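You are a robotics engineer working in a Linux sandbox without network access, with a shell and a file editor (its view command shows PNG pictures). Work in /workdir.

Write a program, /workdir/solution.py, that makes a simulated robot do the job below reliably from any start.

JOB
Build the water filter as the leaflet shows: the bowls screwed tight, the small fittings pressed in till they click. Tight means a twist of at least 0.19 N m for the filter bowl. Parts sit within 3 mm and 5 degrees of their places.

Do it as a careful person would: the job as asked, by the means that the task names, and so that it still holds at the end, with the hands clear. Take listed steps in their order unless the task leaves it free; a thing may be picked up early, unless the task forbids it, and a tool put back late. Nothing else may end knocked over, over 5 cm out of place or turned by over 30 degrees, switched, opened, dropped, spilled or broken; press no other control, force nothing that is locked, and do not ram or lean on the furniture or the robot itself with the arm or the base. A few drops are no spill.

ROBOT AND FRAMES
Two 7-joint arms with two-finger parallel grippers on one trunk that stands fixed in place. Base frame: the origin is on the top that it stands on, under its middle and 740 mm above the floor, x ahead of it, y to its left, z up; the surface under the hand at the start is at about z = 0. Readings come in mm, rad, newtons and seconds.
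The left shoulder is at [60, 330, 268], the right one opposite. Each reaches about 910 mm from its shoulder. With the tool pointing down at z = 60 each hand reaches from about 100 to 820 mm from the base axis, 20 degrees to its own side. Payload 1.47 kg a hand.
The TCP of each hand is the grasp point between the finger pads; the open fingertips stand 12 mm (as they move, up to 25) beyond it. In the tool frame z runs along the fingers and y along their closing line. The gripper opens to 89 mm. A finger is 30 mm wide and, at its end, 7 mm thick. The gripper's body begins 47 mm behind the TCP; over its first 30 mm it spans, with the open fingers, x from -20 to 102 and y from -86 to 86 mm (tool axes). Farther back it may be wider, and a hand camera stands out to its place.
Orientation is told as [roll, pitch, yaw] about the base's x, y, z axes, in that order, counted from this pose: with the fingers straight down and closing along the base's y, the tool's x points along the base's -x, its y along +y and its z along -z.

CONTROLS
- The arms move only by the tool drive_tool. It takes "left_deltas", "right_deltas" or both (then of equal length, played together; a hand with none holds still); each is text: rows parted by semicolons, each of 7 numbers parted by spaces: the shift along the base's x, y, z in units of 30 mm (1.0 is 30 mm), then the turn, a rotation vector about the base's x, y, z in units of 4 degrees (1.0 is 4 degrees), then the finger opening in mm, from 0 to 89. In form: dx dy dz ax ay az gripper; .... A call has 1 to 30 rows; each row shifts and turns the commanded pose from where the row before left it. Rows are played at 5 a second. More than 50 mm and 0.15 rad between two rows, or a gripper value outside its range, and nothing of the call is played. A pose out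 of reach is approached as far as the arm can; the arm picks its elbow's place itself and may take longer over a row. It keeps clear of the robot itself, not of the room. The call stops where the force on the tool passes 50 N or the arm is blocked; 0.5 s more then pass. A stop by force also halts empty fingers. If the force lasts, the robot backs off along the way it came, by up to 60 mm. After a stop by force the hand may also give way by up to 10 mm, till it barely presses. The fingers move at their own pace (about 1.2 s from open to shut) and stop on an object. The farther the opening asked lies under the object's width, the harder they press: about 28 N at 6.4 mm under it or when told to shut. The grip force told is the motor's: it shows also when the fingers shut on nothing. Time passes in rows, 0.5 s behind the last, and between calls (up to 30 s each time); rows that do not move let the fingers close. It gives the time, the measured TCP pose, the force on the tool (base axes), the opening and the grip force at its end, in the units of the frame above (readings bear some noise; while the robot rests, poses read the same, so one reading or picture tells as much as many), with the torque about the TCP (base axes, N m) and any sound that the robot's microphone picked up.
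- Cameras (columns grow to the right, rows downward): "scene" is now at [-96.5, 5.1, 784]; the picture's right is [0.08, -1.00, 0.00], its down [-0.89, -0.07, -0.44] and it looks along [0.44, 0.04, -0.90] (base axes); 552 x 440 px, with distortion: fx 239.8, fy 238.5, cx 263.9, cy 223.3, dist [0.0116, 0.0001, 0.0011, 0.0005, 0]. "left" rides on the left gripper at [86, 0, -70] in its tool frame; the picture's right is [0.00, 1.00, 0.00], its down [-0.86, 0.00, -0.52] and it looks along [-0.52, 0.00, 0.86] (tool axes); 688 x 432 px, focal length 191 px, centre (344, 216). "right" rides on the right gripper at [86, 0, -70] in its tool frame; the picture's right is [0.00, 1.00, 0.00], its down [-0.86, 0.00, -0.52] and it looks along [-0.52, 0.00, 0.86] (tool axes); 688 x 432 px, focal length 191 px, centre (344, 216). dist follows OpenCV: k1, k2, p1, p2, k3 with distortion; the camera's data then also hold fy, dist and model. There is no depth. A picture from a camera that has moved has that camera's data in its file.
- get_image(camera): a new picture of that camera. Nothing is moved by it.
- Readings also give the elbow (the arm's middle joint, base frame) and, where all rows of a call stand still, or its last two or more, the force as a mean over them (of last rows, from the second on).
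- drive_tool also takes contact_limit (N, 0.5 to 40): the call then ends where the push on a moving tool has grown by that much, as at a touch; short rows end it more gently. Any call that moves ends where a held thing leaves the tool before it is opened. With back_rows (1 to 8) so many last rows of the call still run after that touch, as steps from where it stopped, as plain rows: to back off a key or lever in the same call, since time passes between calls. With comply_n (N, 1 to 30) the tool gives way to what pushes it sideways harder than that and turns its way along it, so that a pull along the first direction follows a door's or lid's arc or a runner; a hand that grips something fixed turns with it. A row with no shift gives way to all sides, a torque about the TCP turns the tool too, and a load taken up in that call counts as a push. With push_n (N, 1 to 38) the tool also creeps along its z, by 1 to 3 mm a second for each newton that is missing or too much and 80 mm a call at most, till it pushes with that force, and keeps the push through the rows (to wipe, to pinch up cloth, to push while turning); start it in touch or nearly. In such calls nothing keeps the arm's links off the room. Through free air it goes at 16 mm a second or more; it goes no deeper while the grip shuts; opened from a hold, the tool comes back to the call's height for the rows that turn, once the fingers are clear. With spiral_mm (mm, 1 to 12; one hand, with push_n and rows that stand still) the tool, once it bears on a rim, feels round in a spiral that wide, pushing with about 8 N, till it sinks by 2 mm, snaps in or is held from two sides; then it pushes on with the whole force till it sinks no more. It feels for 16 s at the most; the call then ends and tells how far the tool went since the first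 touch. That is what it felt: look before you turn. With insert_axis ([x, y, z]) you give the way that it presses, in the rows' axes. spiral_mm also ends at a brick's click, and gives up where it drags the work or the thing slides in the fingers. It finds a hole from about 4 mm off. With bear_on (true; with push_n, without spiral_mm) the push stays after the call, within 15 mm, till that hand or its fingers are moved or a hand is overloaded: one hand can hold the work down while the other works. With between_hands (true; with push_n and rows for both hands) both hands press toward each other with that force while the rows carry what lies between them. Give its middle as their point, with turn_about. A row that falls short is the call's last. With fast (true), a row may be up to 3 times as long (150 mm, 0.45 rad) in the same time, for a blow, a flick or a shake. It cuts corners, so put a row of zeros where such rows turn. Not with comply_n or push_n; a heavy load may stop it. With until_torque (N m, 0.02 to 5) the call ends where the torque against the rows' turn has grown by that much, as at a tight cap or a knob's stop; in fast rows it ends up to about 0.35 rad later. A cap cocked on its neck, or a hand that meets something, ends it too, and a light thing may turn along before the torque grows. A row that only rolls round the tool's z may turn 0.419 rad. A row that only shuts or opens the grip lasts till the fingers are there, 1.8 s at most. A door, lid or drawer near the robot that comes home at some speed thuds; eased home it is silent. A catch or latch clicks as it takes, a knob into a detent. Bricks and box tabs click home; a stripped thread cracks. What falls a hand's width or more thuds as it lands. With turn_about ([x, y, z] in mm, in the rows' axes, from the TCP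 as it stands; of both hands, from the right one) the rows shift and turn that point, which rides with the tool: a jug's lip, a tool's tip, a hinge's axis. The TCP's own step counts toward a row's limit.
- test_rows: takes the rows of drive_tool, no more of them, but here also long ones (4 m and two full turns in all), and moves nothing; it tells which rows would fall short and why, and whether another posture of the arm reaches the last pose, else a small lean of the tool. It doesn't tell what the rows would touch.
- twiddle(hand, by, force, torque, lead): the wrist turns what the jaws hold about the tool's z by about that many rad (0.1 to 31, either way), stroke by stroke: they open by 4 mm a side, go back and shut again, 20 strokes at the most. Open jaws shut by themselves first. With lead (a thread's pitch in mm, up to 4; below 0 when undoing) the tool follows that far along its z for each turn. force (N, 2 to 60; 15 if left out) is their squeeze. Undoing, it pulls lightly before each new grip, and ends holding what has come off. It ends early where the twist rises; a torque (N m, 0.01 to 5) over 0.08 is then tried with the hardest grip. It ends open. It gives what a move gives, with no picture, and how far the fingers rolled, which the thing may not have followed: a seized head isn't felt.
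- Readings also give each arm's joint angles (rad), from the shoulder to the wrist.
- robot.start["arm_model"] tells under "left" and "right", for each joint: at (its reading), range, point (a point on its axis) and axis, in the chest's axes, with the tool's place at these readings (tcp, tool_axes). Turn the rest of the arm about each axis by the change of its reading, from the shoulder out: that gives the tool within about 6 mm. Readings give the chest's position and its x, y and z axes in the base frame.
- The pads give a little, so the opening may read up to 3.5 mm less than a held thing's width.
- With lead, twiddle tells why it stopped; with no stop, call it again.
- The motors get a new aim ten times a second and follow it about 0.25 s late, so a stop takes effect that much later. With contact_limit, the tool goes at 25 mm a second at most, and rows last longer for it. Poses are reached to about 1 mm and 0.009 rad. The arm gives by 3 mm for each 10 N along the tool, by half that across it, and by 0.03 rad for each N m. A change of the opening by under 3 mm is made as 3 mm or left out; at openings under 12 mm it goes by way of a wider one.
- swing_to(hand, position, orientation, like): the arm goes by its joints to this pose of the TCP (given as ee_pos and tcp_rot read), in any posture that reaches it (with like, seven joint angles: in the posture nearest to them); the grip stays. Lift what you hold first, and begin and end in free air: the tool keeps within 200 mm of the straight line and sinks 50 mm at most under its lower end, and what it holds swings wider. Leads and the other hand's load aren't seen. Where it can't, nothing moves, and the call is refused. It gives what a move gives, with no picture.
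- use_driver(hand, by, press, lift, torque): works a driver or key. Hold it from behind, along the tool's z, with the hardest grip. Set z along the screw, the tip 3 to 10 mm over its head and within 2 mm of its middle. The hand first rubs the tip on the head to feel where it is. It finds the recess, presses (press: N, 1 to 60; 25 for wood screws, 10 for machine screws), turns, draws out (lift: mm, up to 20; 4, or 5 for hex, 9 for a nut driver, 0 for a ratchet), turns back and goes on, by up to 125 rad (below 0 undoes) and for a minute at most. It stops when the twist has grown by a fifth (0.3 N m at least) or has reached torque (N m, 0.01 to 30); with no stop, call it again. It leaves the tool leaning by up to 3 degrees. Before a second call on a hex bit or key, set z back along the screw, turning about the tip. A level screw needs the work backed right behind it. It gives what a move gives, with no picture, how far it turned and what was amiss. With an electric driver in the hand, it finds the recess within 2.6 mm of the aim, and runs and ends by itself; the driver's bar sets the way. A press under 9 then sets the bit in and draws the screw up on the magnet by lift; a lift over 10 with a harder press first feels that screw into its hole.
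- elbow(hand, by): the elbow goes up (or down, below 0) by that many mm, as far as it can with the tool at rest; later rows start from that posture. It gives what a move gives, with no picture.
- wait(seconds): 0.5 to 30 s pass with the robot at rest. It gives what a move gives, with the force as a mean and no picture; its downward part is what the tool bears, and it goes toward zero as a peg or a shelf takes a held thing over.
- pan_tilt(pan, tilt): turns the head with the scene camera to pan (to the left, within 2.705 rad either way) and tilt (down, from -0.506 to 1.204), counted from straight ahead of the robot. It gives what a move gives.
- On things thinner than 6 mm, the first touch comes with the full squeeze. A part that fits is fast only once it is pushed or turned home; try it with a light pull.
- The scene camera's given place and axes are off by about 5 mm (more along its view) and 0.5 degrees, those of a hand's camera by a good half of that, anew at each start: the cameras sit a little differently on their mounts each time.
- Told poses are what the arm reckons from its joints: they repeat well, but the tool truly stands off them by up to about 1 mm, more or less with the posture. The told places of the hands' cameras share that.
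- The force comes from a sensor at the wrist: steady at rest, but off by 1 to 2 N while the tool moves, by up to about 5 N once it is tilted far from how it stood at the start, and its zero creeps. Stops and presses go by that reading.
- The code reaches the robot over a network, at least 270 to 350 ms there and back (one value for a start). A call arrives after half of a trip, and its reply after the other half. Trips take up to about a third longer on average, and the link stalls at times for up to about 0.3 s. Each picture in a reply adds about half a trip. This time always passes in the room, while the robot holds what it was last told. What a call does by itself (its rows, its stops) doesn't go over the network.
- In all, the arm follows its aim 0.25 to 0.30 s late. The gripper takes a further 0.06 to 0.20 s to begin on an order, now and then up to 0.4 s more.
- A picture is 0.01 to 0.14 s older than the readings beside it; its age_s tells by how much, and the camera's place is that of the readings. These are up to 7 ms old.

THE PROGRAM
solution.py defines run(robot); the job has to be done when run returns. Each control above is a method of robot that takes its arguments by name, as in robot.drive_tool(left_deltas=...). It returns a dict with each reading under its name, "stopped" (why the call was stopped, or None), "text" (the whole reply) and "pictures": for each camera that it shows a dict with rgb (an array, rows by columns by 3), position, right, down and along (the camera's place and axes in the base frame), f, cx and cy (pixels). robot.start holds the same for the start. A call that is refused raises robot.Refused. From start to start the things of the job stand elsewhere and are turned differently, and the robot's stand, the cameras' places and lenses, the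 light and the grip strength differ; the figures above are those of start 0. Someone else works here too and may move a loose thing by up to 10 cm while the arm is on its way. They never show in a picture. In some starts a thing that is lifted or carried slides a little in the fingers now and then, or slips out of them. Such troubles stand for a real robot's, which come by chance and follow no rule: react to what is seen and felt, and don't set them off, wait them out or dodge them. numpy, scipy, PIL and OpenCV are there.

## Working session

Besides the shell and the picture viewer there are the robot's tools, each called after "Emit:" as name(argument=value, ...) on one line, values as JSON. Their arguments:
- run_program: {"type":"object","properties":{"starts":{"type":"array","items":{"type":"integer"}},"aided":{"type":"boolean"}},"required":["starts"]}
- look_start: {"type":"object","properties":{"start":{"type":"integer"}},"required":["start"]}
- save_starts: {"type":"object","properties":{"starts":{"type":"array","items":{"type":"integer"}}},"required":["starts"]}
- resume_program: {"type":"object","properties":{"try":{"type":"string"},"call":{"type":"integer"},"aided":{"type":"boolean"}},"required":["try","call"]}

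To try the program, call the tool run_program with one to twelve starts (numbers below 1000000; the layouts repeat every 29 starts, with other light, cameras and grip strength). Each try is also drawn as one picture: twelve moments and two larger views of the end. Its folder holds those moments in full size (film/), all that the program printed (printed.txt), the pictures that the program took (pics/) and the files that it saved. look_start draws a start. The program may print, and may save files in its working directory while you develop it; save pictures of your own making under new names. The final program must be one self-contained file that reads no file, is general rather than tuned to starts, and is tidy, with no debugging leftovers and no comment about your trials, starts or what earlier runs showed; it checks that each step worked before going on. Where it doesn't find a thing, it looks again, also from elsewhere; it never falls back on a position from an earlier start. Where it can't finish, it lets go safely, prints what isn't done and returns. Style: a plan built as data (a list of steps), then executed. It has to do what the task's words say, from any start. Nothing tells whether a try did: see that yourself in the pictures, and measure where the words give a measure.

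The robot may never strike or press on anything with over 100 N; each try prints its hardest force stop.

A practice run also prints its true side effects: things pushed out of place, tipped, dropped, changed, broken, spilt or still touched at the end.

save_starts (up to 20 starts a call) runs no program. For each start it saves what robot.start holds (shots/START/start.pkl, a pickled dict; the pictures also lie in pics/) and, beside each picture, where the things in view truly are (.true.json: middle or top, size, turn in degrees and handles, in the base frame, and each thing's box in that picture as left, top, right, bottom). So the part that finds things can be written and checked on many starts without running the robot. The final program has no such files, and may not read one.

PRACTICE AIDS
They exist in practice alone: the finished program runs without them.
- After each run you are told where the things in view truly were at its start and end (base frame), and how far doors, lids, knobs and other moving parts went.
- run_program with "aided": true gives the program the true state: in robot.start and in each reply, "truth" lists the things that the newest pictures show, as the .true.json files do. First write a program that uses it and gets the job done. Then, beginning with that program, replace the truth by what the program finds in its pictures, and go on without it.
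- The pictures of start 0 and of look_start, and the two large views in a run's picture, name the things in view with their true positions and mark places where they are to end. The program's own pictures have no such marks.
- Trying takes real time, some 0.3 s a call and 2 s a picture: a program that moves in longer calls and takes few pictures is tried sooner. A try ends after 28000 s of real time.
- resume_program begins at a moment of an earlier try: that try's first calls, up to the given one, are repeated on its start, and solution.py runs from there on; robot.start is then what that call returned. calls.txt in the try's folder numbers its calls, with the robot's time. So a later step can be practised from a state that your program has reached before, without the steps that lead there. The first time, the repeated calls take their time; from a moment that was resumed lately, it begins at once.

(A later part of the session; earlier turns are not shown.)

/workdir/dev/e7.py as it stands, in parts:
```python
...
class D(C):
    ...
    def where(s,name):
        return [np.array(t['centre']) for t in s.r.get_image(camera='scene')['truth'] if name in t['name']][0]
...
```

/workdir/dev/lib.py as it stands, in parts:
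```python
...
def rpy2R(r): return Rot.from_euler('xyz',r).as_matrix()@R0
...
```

View /tmp/m.png

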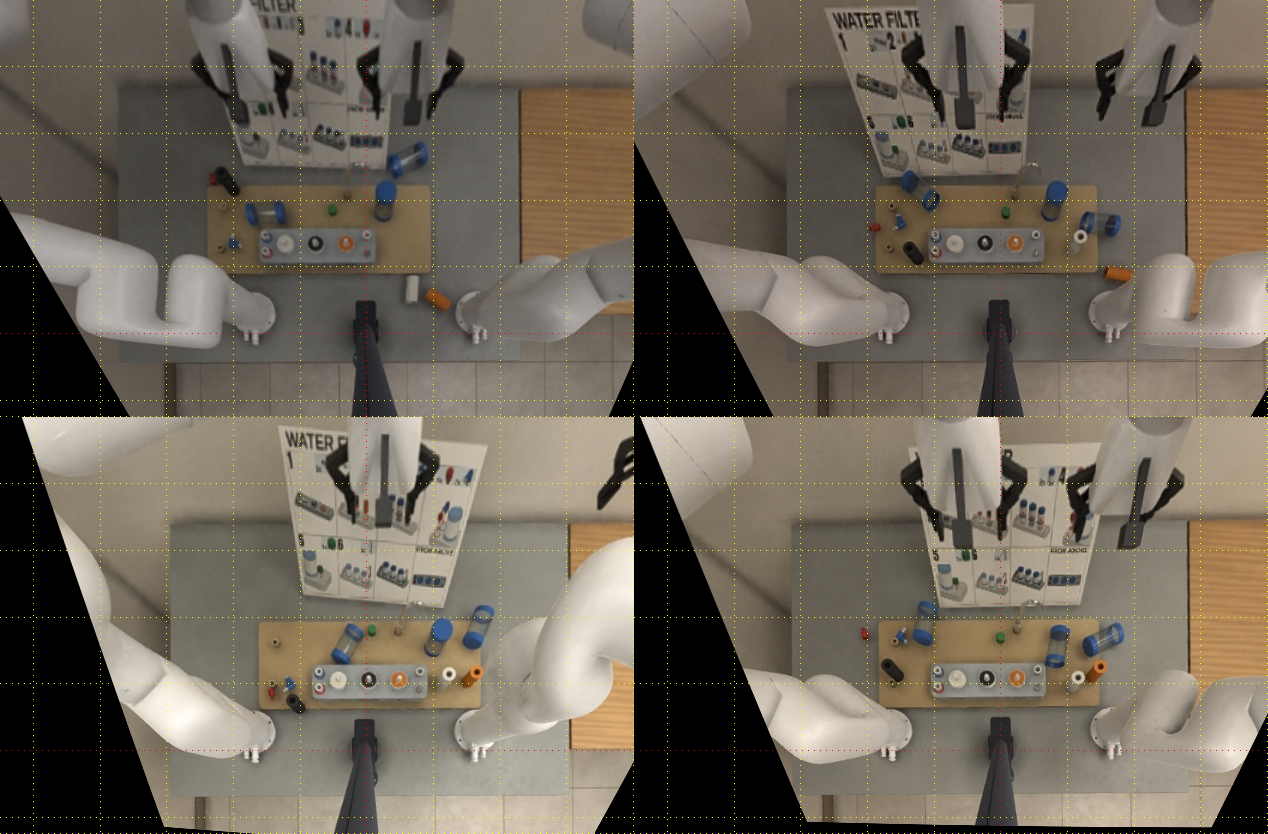

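```bash
cd /workdir/dev
cat > t4.py <<'E'
import numpy as np,pickle,cv2
from lib import *
o=[]
for f,gap in(('../runs/004_start0/kn.pkl',88.9),('../runs/010_start13/a.pkl',88.9),('../runs/010_start13/c.pkl',26),('../runs/007_start15/done_k.pkl',44.6)):
    d=pickle.load(open(f,'rb'));P=d['P'];h='left' if 'kn.' in f else 'right'
    p=np.array(d['read'][h+'_ee_pos']);R=rpy2R(d['read'][h+'_tcp_rot'])
    C=R.T@np.array([P['right'],P['down'],P['along']]).T; c=R.T@(P['position']-p); print(c.round(2),C.T.round(4).tolist())
    k=4;x0,y0=184,230
    im=cv2.resize((255*(P['rgb'][y0:y0+140,x0:x0+320]/255.)**.55).astype('u1'),None,fx=k,fy=k,interpolation=cv2.INTER_CUBIC)
    s=(gap/2-9)/55;e=-29.9+55*np.sqrt(1-s*s)
    for sg in(-1,1):
        pts=np.array([[-15,0,e-38],[-15,0,e],[15,0,e],[15,0,e-38],[15,0,e],[15,7,e],[-15,7,e],[-15,0,e]],float); pts[:,1]=sg*(pts[:,1]+gap/2)
        q=(pts-c)@C;uv=(q[:,:2]/q[:,2:]*P['f']+[P['cx'],P['cy']]-[x0,y0])*k
        cv2.polylines(im,[uv.astype('i4')],False,(255,0,0),1)
    o.append(im)
cv2.imwrite('/tmp/m.png',np.vstack([o[0],o[1][:400],o[3][:400]])[:,:,::-1])
E
python3 t4.py
```

```text
[ 86.61   0.43 -69.74] [[-0.0061, 1.0, -0.0011], [-0.8536, -0.0059, -0.5209], [-0.5209, -0.0021, 0.8536]]
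[ 86.2   -0.58 -70.  ] [[-0.0002, 1.0, 0.0001], [-0.8557, -0.0002, -0.5174], [-0.5174, -0.0002, 0.8557]]
[ 85.66   1.02 -69.97] [[-0.0009, 1.0, -0.0004], [-0.8566, -0.001, -0.5159], [-0.5159, -0.0003, 0.8566]]
[ 85.3   -1.09 -70.3 ] [[0.0006, 1.0, -0.0032], [-0.857, -0.001, -0.5152], [-0.5152, 0.003, 0.8571]]
```

View /tmp/m.png

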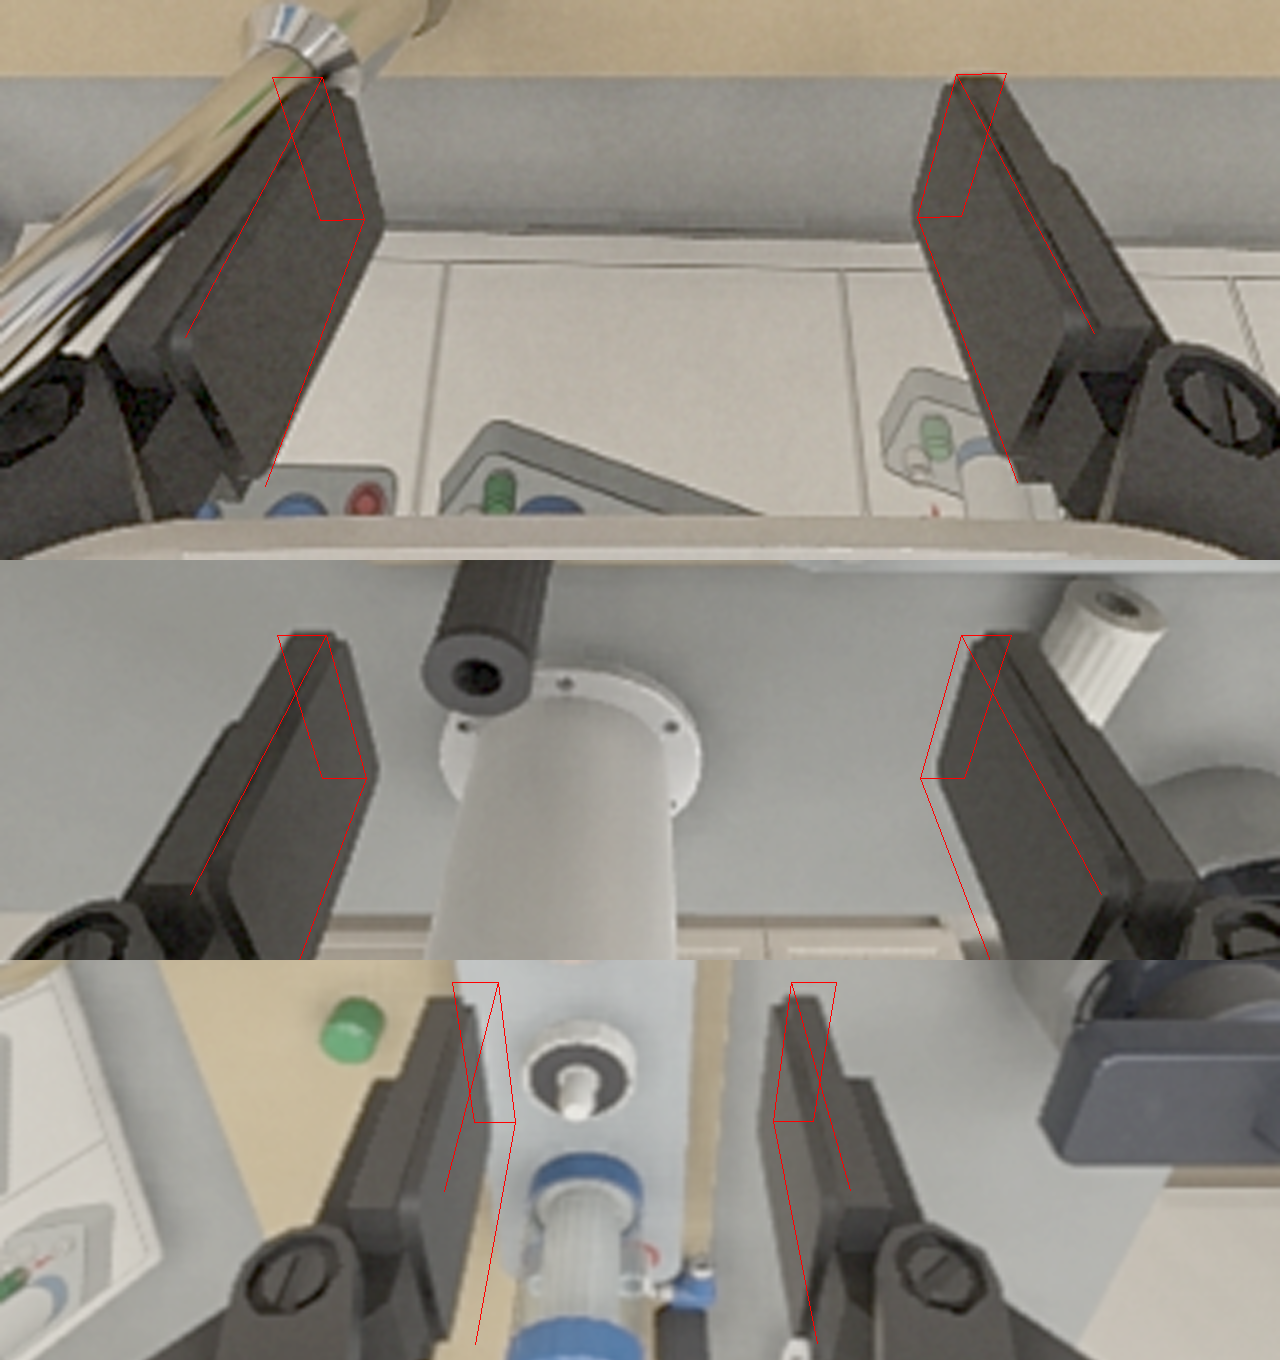

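```bash
cd /workdir/dev; cat > t5.py <<'E'
import numpy as np,pickle,cv2
from lib import *
o=[]
for n,ax in(('g0',0),('g1',1),('g2',1)):
    d=pickle.load(open(f'../runs/005_start0/{n}.pkl','rb'));P=d['P']
    p=np.array(d['read']['left_ee_pos']);R=rpy2R(d['read']['left_tcp_rot'])
    s=0.5; a=np.arange(-120,120,s); z=np.arange(40,-150,-s)
    A,Z=np.meshgrid(a,z); L=np.zeros(A.shape+(3,)); L[...,ax]=A; L[...,2]=Z
    q=L@R.T+p-P['position']; w=q@P['along']
    im=cv2.remap(P['rgb'],(q@P['right']/w*P['f']+343.5).astype('f4'),(q@P['down']/w*P['f']+215.5).astype('f4'),cv2.INTER_CUBIC)
    print(R.T@(P['position']-p))
    for v in range(-120,120,20): im[::4,int((v+120)/s)]=(255,0,0) if v==0 else (0,255,255)
    for v in range(40,-150,-20): im[int((40-v)/s),::4]=(255,0,0) if v==0 else (0,255,255)
    o.append(im)
cv2.imwrite('/tmp/m.png',np.hstack(o)[:,:,::-1])
ms=[pickle.load(open(f'../shots/{s}/start.pkl','rb')) for s in range(29)]
for h in('left','right'):
    c=[];M=[];f=[]
    for d in ms:
        P=d['pictures'][h];p=np.array(d[h+'_ee_pos']);R=rpy2R(d[h+'_tcp_rot'])
        c.append(R.T@(P['position']-p));M.append(R.T@np.array([P['right'],P['down'],P['along']]).T);f.append((P['f'],P['cx'],P['cy']))
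    print(np.mean(c,0),np.std(c,0),np.mean(M,0).round(5),np.min(f,0),np.max(f,0),P.keys())
    print(np.min([d[h+'_ee_pos'] for d in ms],0),np.max([d[h+'_ee_pos'] for d in ms],0))
print(np.array([d['right_joint angles']+d['left_joint angles'] for d in ms[:8]]).round(1))
E
python3 t5.py
```

```text
[   1.95538754 -344.68503368  -43.91678511]
[-344.71098845   -1.32977345  -44.9895115 ]
[-3.44768263e+02 -2.95047817e-01 -4.53345072e+01]
[ 8.61700609e+01  9.89853726e-03 -6.99768325e+01] [0.40151529 0.2241865  0.5658805 ] [[ 1.9000e-04 -8.5589e-01 -5.1717e-01]
 [ 1.0000e+00  3.5000e-04 -2.0000e-04]
 [ 3.7000e-04 -5.1717e-01  8.5589e-01]] [191.2 344.  216. ] [191.2 344.  216. ] dict_keys(['position', 'right', 'down', 'along', 'f', 'cx', 'cy', 'age_s', 'rgb'])
[316.3 -33.2 271.4] [493.1 279.9 367.9]
[ 8.60384742e+01  3.69792987e-02 -7.00533971e+01] [0.69072873 0.73544513 0.1949024 ] [[ 1.3000e-04 -8.5596e-01 -5.1708e-01]
 [ 1.0000e+00  1.9000e-04 -9.0000e-05]
 [ 1.8000e-04 -5.1708e-01  8.5595e-01]] [191.2 344.  216. ] [191.2 344.  216. ] dict_keys(['position', 'right', 'down', 'along', 'f', 'cx', 'cy', 'age_s', 'rgb'])
[ 342.6 -483.4  216.1] [549.5 -70.5 359.5]
[[ 0.7 -0.2 -0.   2.1 -0.   1.3 -2.5  1.7 -0.8 -1.   2.2 -0.7  1.5 -2.2]
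 [ 1.4 -0.8 -0.8  2.3 -0.6  1.5 -2.3  0.7 -0.3  0.1  2.   0.   1.5 -2.3]
 [ 1.4 -0.3 -0.9  2.1 -0.3  1.3 -2.5  0.8 -0.4 -0.2  2.1 -0.1  1.4 -2.5]
 [ 0.9 -0.3 -0.2  2.  -0.1  1.4 -2.5  1.2 -0.7 -0.5  2.2 -0.3  1.6 -2.3]
 [ 1.3 -0.6 -0.8  2.2 -0.4  1.4 -2.4  1.2 -0.4 -0.7  2.1 -0.3  1.3 -2.5]
 [ 1.3 -0.6 -0.8  2.1 -0.4  1.5 -2.4  0.3  0.   0.1  1.9 -0.   1.2 -2.7]
 [ 0.8 -0.3 -0.2  2.1 -0.1  1.3 -2.5  1.4 -0.7 -0.7  2.1 -0.5  1.6 -2.4]
 [ 1.1 -0.4 -0.4  2.1 -0.2  1.4 -2.4  1.3 -0.7 -0.8  2.2 -0.5  1.5 -2.4]]
```

View /tmp/m.png

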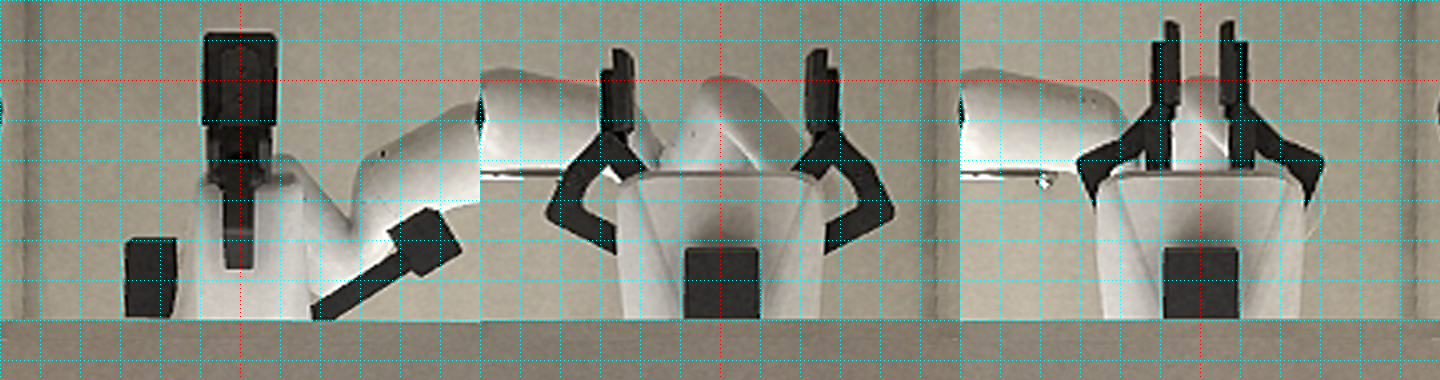

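```bash
mkdir -p /workdir/src; cd /workdir/src; cat > a_geom.py <<'E'
"""Assembles the water filter of the leaflet with two arms and their hand cameras.

Lengths are in mm and angles in rad. A pose is a 4x4 matrix in the robot's base frame. A part's own frame has its
origin at its foot and z along the axis on which it is mounted.
"""
import time
from collections import namedtuple
from dataclasses import dataclass, field

import cv2
import numpy as np
from scipy.spatial.transform import Rotation

cv2.setNumThreads(1)

HANDS = ("left", "right")
X, Y, Z = np.eye(3)
DEG = np.pi / 180


class Trouble(Exception):
    """An action did not work out; the step looks again and starts over."""


# ---------------------------------------------------------------------------------------------------- geometry

def unit(v):
    v = np.asarray(v, float)
    return v / np.maximum(np.linalg.norm(v, axis=-1, keepdims=True), 1e-12)


def cross(a, b):
    return a[..., [1, 2, 0]] * b[..., [2, 0, 1]] - a[..., [2, 0, 1]] * b[..., [1, 2, 0]]


def rot(vector):
    return Rotation.from_rotvec(vector).as_matrix()


def rotvec(matrix):
    return Rotation.from_matrix(matrix).as_rotvec()


def pose(place=(0, 0, 0), turn=np.eye(3)):
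    place, turn = np.asarray(place, float), np.asarray(turn, float)
    out = np.zeros(np.broadcast_shapes(place.shape[:-1], turn.shape[:-2]) + (4, 4))
    out[..., :3, :3], out[..., :3, 3], out[..., 3, 3] = turn, place, 1
    return out


def inverse(frame):
    back = np.swapaxes(frame[..., :3, :3], -1, -2)
    return pose(-(back @ frame[..., :3, 3:])[..., 0], back)


def apply(frame, points):
    """Points (n, 3) of a frame, or of each of many frames, in the parent's axes."""
    return np.asarray(points, float) @ np.swapaxes(frame[..., :3, :3], -1, -2) + frame[..., None, :3, 3]


def shifted(frame, by):
    out = frame.copy()
    out[..., :3, 3] += by
    return out


def turned(frame, vector, about):
    """The frame turned by a rotation vector about a point."""
    turn = rot(vector)
    return pose(about + turn @ (frame[:3, 3] - about), turn @ frame[:3, :3])


def angle_between(a, b):
    return float(np.arccos(np.clip(unit(a) @ unit(b), -1, 1)))


def axes_along(z, x=X):
    """A rotation whose third column is z and whose first is as near to x as can be."""
    z = unit(z)
    if abs(z @ unit(x)) > 0.999:
        x = Y if abs(z[1]) < 0.9 else X
    y = unit(cross(z, np.asarray(x, float)))
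    return np.column_stack([cross(y, z), y, z])


def line_of_poses(start, end, step=25.0, turn_step=0.11, turn=None):
    """Evenly spaced poses after start up to end; turn may give the long way round."""
    turn = rotvec(end[:3, :3] @ start[:3, :3].T) if turn is None else turn
    way = end[:3, 3] - start[:3, 3]
    count = max(1, int(np.ceil(max(np.linalg.norm(way) / step, np.linalg.norm(turn) / turn_step))))
    share = np.arange(1, count + 1)[:, None] / count
    return pose(start[:3, 3] + share * way, rot(share * turn) @ start[:3, :3])


class Solids:
    """A set of cylinders and boxes, each with a frame at its middle, half sizes, a bore radius and a colour."""

    def __init__(self, frames=(), halves=(), round_=(), bores=(), colours=()):
        self.frames = np.reshape(frames, (-1, 4, 4)).astype(float)
        self.halves = np.reshape(halves, (-1, 3)).astype(float)
        self.round = np.asarray(round_, bool)
        self.bores = np.asarray(bores, float)
        self.colours = np.asarray(colours, int)

    def _fields(self):
        return self.frames, self.halves, self.round, self.bores, self.colours

    def __len__(self):
        return len(self.frames)

    def __add__(self, other):
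        return Solids(*(np.concatenate(pair) for pair in zip(self._fields(), other._fields())))

    def __getitem__(self, which):
        return Solids(*(values[which] for values in self._fields()))

    def at(self, frame):
        return Solids(frame @ self.frames, *self._fields()[1:])

    def _local(self, points):
        turns = self.frames[:, :3, :3]
        flat = points @ turns.transpose(1, 0, 2).reshape(3, -1).astype(points.dtype)
        return flat.reshape(len(points), -1, 3) - np.einsum("kij,ki->kj", turns, self.frames[:, :3, 3]).astype(points.dtype)

    def distances(self, points):
        """Signed distance (n, k) of each point from each solid, bores left aside."""
        local = np.abs(self._local(np.asarray(points, np.float32)))
        x, y, z = local[..., 0], local[..., 1], local[..., 2]
        half = self.halves.astype(np.float32)
        a = np.where(self.round, np.sqrt(x * x + y * y), x) - half[:, 0]
        b = np.where(self.round, np.float32(-1e4), y - half[:, 1])
        c = z - half[:, 2]
        inside = np.minimum(np.maximum(np.maximum(a, b), c), 0)
        return np.sqrt(np.maximum(a, 0) ** 2 + np.maximum(b, 0) ** 2 + np.maximum(c, 0) ** 2) + inside

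    def clearance(self, balls, radii, enough=60.0):
        """Least gap, capped at enough, between the solids and each group of balls (..., n, 3)."""
        groups = balls.reshape(-1, *balls.shape[-2:])
        out = np.full(len(groups), enough)
        if len(self):
            middles = groups.mean(1)
            spans = (np.linalg.norm(groups - middles[:, None], axis=2) + radii).max(1)
            close = self.distances(middles) < spans[:, None] + enough
            batch = max(1, 4000 // groups.shape[1])
            for first in range(0, len(groups), batch):
                some = slice(first, first + batch)
                near = close[some].any(0)
                if near.any():
                    gaps = self[near].distances(groups[some].reshape(-1, 3)).min(1).reshape(-1, groups.shape[1])
                    out[some] = np.minimum((gaps - radii).min(1), enough)
        return out.reshape(balls.shape[:-2])

    def cast(self, origin, rays):
        """Where each ray first enters a solid, in lengths of the ray (inf for none), and that solid's colour."""
        if not len(self) or not len(rays):
            return np.full(len(rays), np.inf), np.full(len(rays), -1)
        o = self._local(origin[None])
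        d = self._local(origin + rays) - o
        d = np.where(np.abs(d) < 1e-9, 1e-9, d)
        low, high = (-self.halves - o) / d, (self.halves - o) / d
        enter, leave = np.minimum(low, high).max(2), np.maximum(low, high).min(2)
        a = d[..., 0] ** 2 + d[..., 1] ** 2
        b = (o[..., 0] * d[..., 0] + o[..., 1] * d[..., 1]) / a
        c = o[..., 0] ** 2 + o[..., 1] ** 2
        outer = b * b - (c - self.halves[:, 0] ** 2) / a
        root = np.sqrt(np.maximum(outer, 0))
        enter = np.where(self.round, np.where(outer > 0, np.maximum(enter, -b - root), np.inf), enter)
        leave = np.where(self.round, np.minimum(leave, -b + root), leave)
        root = np.sqrt(np.maximum(b * b - (c - self.bores ** 2) / a, 0))
        enter = np.where((self.bores > 0) & (np.abs(enter + b) < root), -b + root, enter)
        enter = np.where((enter < leave) & (enter > 0), enter, np.inf)
        depth = enter.min(1)
        return depth, np.where(np.isfinite(depth), self.colours[enter.argmin(1)], -1)

    def skin(self, spacing):
        """Points about spacing apart over the surfaces."""
        points = []
        for frame, half, is_round in zip(self.frames, self.halves, self.round):
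            ticks = [np.linspace(-h, h, int(np.ceil(2 * h / spacing)) + 1) for h in half]
            if is_round:
                around = np.linspace(0, 2 * np.pi, max(8, int(2 * np.pi * half[0] / spacing)), endpoint=False)
                own = [(half[0] * np.cos(a), half[0] * np.sin(a), z) for a in around for z in ticks[2]]
                own += [(0, 0, -half[2]), (0, 0, half[2])]
            else:
                grid = np.stack(np.meshgrid(*ticks), -1).reshape(-1, 3)
                own = grid[(np.abs(grid) > half - 1e-6).any(1)]
            points.append(apply(frame, own))
        return np.concatenate(points)


def rod(start, end, radius, colour=-1, bore=0.0):
    start, end = np.asarray(start, float), np.asarray(end, float)
    half = (radius, radius, np.linalg.norm(end - start) / 2)
    return Solids(pose((start + end) / 2, axes_along(end - start)), half, [True], [bore], [colour])


def post(low, high, radius, colour=-1, bore=0.0, at=(0, 0)):
    return rod((*at, low), (*at, high), radius, colour, bore)


def block(xs, ys, zs, colour=-1):
    spans = np.array([xs, ys, zs], float)
    return Solids(pose(spans.mean(1)), np.abs(spans[:, 1] - spans[:, 0]) / 2, [False], [0], [colour])


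def joined(pieces):
    return sum(pieces, Solids())


E
cat > b_robot.py <<'E'
# ---------------------------------------------------------------------------------------------------- the robot's build

TOOL_DOWN = np.diag([-1.0, 1.0, -1.0])
OPEN = 89.0
CAMERA_MOUNT = pose((86, 0, -70), np.column_stack([Y, (-0.85592, 0, -0.51712), (-0.51712, 0, 0.85592)]))
MAST = post(0, 45, 52) + block((-75, 65), (-30, 30), (45, 160)) + rod((0, 0, 150), (-110, 0, 800), 38)

# Balls (link, x, y, z, radius) that cover an arm standing straight up, from the foot of its column.
ARM_BALLS = np.array([
    (0, 0, 0, 265, 56), (1, 0, 70, 268, 58), (1, 0, 80, 320, 55), (1, 0, 65, 375, 55), (1, 0, 20, 410, 55),
    (1, 0, 0, 460, 52), (2, 10, 0, 510, 54), (2, 52, 15, 561, 54), (3, 52, -65, 561, 52), (3, 20, -70, 610, 52),
    (3, -15, -55, 655, 52), (3, -25, -10, 690, 50), (3, -25, 0, 735, 46), (4, -25, 0, 780, 46), (4, -25, 25, 820, 48),
    (4, -25, 52, 860, 46), (4, -25, 55, 903, 46), (5, -25, 0, 903, 48), (5, -63, 0, 903, 48), (5, -101, 0, 895, 46),
    (5, -65, 0, 935, 44), (5, -101, 0, 940, 45), (5, -101, 0, 980, 43)], float)
FOREARM = ARM_BALLS[:, 0] >= 4


def tool_turn(roll=0.0, pitch=0.0, yaw=0.0):
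    return Rotation.from_euler("xyz", [roll, pitch, yaw]).as_matrix() @ TOOL_DOWN


def fingertip(gap):
    """How far the fingertips stand beyond the TCP at this opening."""
    return np.sqrt(55.0 ** 2 - (gap / 2 - 9) ** 2) - 29.9


def fingers(gap):
    """The fingers and their links in the tool frame."""
    tip, half = fingertip(gap), gap / 2
    crank = np.arcsin((half - 9) / 55) + 0.41
    pieces = []
    for side in (-1, 1):
        root, bend = (0, side * (half + 11), tip - 44), (0, side * (half + 22), tip - 56)
        knee = (0, side * (35 + 50 * np.sin(crank)), -91 + 50 * np.cos(crank))
        pieces += [block((-16, 16), (side * half, side * (half + 7)), (tip - 38, tip)),
                   block((-16, 16), (side * (half + 2), side * (half + 13)), (tip - 39, tip - 9)),
                   rod(np.add(root, 17 * X), np.subtract(root, 17 * X), 8), rod(root, (0, side * 20, -76), 9),
                   rod(root, bend, 8), rod(bend, knee, 8), rod(knee, (0, side * 35, -91), 8)]
    return joined(pieces)


PALM = joined([block((-20, 20), (-50, 50), (-80, -47)), block((-29, 29), (-51, 51), (-115, -70)), post(-160, -105, 43),
               block((-57, -28), (-19, 19), (-135, -79)), rod((82, 0, -88), (34, 0, -120), 8),
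               block((-14, 14), (-16, 16), (-26, 0)).at(pose((85, 0, -69), CAMERA_MOUNT[:3, :3] @ rot(Z * np.pi / 2)))])
PALM_SKIN = PALM.skin(14.0)


class Arm:
    """Kinematics of one arm, for many postures (n, 7) at once."""

    def __init__(self, model, chest):
        self.zero = np.array(model["at"])
        self.low, self.high = np.array(model["range"]).T
        self.points = apply(chest, model["point"])
        self.axes = unit(np.array(model["axis"]) @ chest[:3, :3].T)
        self.tool = chest @ pose(model["tcp"], np.array(model["tool_axes"]).T)
        self.foot = self.points[0] * (1, 1, 0)
        self.skews = np.array([cross(axis, np.eye(3)).T for axis in self.axes])
        self.ball_links = ARM_BALLS[:, 0].astype(int)
        back = inverse(self.links(np.zeros((1, 7)))[0])[self.ball_links]
        self.ball_places = apply(back, (ARM_BALLS[:, 1:4] + self.foot)[:, None])[:, 0]

    def links(self, joints):
        """How each link is displaced (n, 7, 4, 4) from the model's posture."""
        by = (joints - self.zero)[..., None, None]
        turns = np.eye(3) + np.sin(by) * self.skews + (1 - np.cos(by)) * (self.skews @ self.skews)
        frames = pose(self.points - (turns @ self.points[..., None])[..., 0], turns)
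        for k in range(1, 7):
            frames[:, k] = frames[:, k - 1] @ frames[:, k]
        return frames

    def balls(self, joints):
        frames = self.links(joints)[:, self.ball_links]
        return (frames[..., :3, :3] @ self.ball_places[..., None])[..., 0] + frames[..., :3, 3]

    def _correction(self, joints, targets):
        """The least change of the joints that takes the tool to the targets, and how far off it is in mm."""
        frames = self.links(joints)
        tool = frames[:, 6] @ self.tool
        axes = (frames[..., :3, :3] @ self.axes[..., None])[..., 0]
        points = (frames[..., :3, :3] @ self.points[..., None])[..., 0] + frames[..., :3, 3]
        rates = np.concatenate([cross(axes, tool[:, None, :3, 3] - points) / 300, axes], 2)
        left = targets[..., :3, :3] @ np.swapaxes(tool[:, :3, :3], 1, 2)
        sine = (left[:, [2, 0, 1], [1, 2, 0]] - left[:, [1, 2, 0], [2, 0, 1]]) / 2
        angle = np.arctan2(np.linalg.norm(sine, axis=1), (np.trace(left, axis1=1, axis2=2) - 1) / 2)
        error = np.concatenate([(targets[..., :3, 3] - tool[:, :3, 3]) / 300, unit(sine) * angle[:, None]], 1)
        gram = np.swapaxes(rates, 1, 2) @ rates + 1e-4 * np.eye(6)
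        return (rates @ np.linalg.solve(gram, error[..., None]))[..., 0], 300 * np.linalg.norm(error, axis=1)

    def room(self, joints):
        """The least distance of any joint from its stops."""
        return np.minimum(joints - self.low, self.high - joints).min(-1)

    def postures(self, target):
        """Postures, with the elbow swung to various sides, that put the tool at the target."""
        reach = target[:3, 3] - 200 * target[:3, 2] - self.foot
        bearing = np.arctan2(reach[1], reach[0]) * self.axes[0, 2]
        seeds = [(0, 0, 0)] + [(s * a, -s * b, -s * c) for s in (-1, 1) for a, b, c in
                               ((0.5, 0.4, 0.2), (1.0, 0.7, 0.5), (1.5, 1.0, 0.8), (0.3, 0.9, -0.8), (0, 0, 1.6))]
        joints = np.array([(bearing + a, -0.5, b, 2.1, c, 1.3, 0) for a, b, c in seeds])
        for _ in range(30):
            tool = self.links(joints)[:, 6] @ self.tool
            seen = target[:3, 0] @ tool[:, :3, :2]
            joints[:, 6] += np.arctan2(seen[:, 1], seen[:, 0]) * np.sign(self.axes[6] @ self.tool[:3, 2])
            change, error = self._correction(joints, target)
            joints += change * np.minimum(1, 0.4 / np.maximum(np.abs(change).max(1, keepdims=True), 1e-9))
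            joints[:, :6] = np.clip(joints[:, :6], self.low[:6] + 0.15, self.high[:6] - 0.15)
            if error.max() < 0.5:
                break
        joints[:, 6] = (joints[:, 6] + np.pi) % (2 * np.pi) - np.pi
        return joints[(error < 1) & (self.room(joints) > 0.08)]

    def follow(self, joints, path):
        """The postures (n, m, 7) that the arm passes along m poses, and whether it can follow from each start."""
        passed, fine = [], np.ones(len(joints), bool)
        for target in path:
            before = joints
            for _ in range(2):
                change, error = self._correction(joints, target)
                joints = joints + np.clip(change, -0.5, 0.5)
            room = self.room(joints)
            fine &= (error < 12) & (np.abs(joints - before).max(1) < 0.45)
            fine &= (room > 0.06) | (room >= self.room(before) - 1e-3)
            passed.append(joints)
            if not fine.any():
                break
        return np.stack(passed, 1), fine

    def strain(self, joints):
        """How awkward postures are: near their stops, or with the elbow swung far over."""
        cramped = np.maximum(0.5 - self.room(joints), 0) * 4
        return cramped + 0.25 * np.abs(joints[..., 2]) + 0.15 * np.abs(joints[..., 4]) + np.maximum(-joints[..., 1] - 1.2, 0)


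def arms_of(readings):
    chest = pose(readings["chest position"], np.array(readings["chest axes"]).T)
    return {hand: Arm(readings["arm_model"][hand], chest) for hand in HANDS}


E
cat > ../dev/build.sh <<'E'
#!/bin/bash
cd /workdir; cat src/[a-z]_*.py > dev/sol.py
E
chmod +x ../dev/build.sh; ../dev/build.sh; cd ../dev; cat > t6.py <<'E'
from sol import *
import pickle
def proj(P,pts):
    d=pts-P['position']; w=d@P['along']; u=d@P['right']/w; v=d@P['down']/w
    if 'dist' in P: k=1+P['dist'][0]*(u*u+v*v);u=u*k;v=v*k
    return np.stack([u*P['f']+P['cx'],v*P.get('fy',P['f'])+P['cy']],-1),w
o=[]
def draw(P,rd,arms,k=1.3):
    im=cv2.resize(P['rgb'],None,fx=k,fy=k)
    for h in HANDS:
        q=np.array([rd[h+'_joint angles']])
        uv,w=proj(P,arms[h].balls(q)[0])
        for (a,ww,r,l) in zip(uv,w,ARM_BALLS[:,4],ARM_BALLS[:,0]):
            if ww>0: cv2.circle(im,tuple((a*k).astype(int)),int(r*P['f']/ww*k*np.sqrt(1+((a-[P['cx'],P['cy']])**2).sum()/P['f']**2)**.5),[(255,0,0),(0,200,0),(0,0,255)][int(l)%3],1)
        T=pose(rd[h+'_ee_pos'],tool_turn(*rd[h+'_tcp_rot']))
        uv,w=proj(P,apply(T,np.vstack([PALM_SKIN,fingers(rd[h+'_finger_gap']).skin(8)])))
        for a in uv[w>0]: cv2.circle(im,tuple((a*k).astype(int)),0,(255,255,0),1)
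    uv,w=proj(P,MAST.skin(15))
    for a in uv[w>0]: cv2.circle(im,tuple((a*k).astype(int)),0,(0,255,255),1)
    return cv2.copyMakeBorder(im,0,600,0,300,0)[:570,:720]
for s in (0,9,12):
    d=pickle.load(open(f'../shots/{s}/start.pkl','rb')); arms=arms_of(d); o.append(draw(d['pictures']['scene'],d,arms))
d=pickle.load(open('../runs/005_start0/g4.pkl','rb')); o.append(draw(d['P'],d['read'],arms))
cv2.imwrite('/tmp/m.png',np.vstack([np.hstack(o[:2]),np.hstack(o[2:])])[:,:,::-1])
t=time.time(); Q=arms['left'].postures(pose((300,100,80),tool_turn(0,.5,1))); print(Q.round(2),time.time()-t)
t=time.time(); path=line_of_poses(pose((300,100,80),tool_turn(0,.5,1)),pose((300,-100,200),tool_turn(0,0,-1))); r=arms['left'].follow(Q,path); print(len(path),r[1],time.time()-t)
E
python3 t6.py
```

```text
[[ 0.83 -0.13 -0.31  2.7   0.72  0.73 -2.21]
 [ 0.21 -0.13  0.31  2.69  0.81  0.79 -2.27]
 [-0.37 -0.19  0.89  2.67  0.91  0.86 -2.34]
 [-0.83 -0.47  1.32  2.64  1.13  1.11 -2.49]
 [ 1.72 -0.39 -1.26  2.74  0.23  0.58 -1.84]
 [ 0.32 -0.12  0.2   2.69  0.8   0.78 -2.26]
 [ 1.51 -0.24 -1.01  2.72  0.51  0.64 -2.05]
 [ 1.83 -0.62 -1.44  2.74 -0.22  0.58 -1.51]
 [ 1.88 -1.09 -1.57  2.68 -0.87  0.83 -1.04]
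 [ 0.85 -0.13 -0.33  2.7   0.72  0.73 -2.2 ]
 [ 1.87 -0.87 -1.54  2.71 -0.62  0.69 -1.22]] 0.0038237571716308594
19 [False False  True False False False False  True  True False  True] 0.009818315505981445
```

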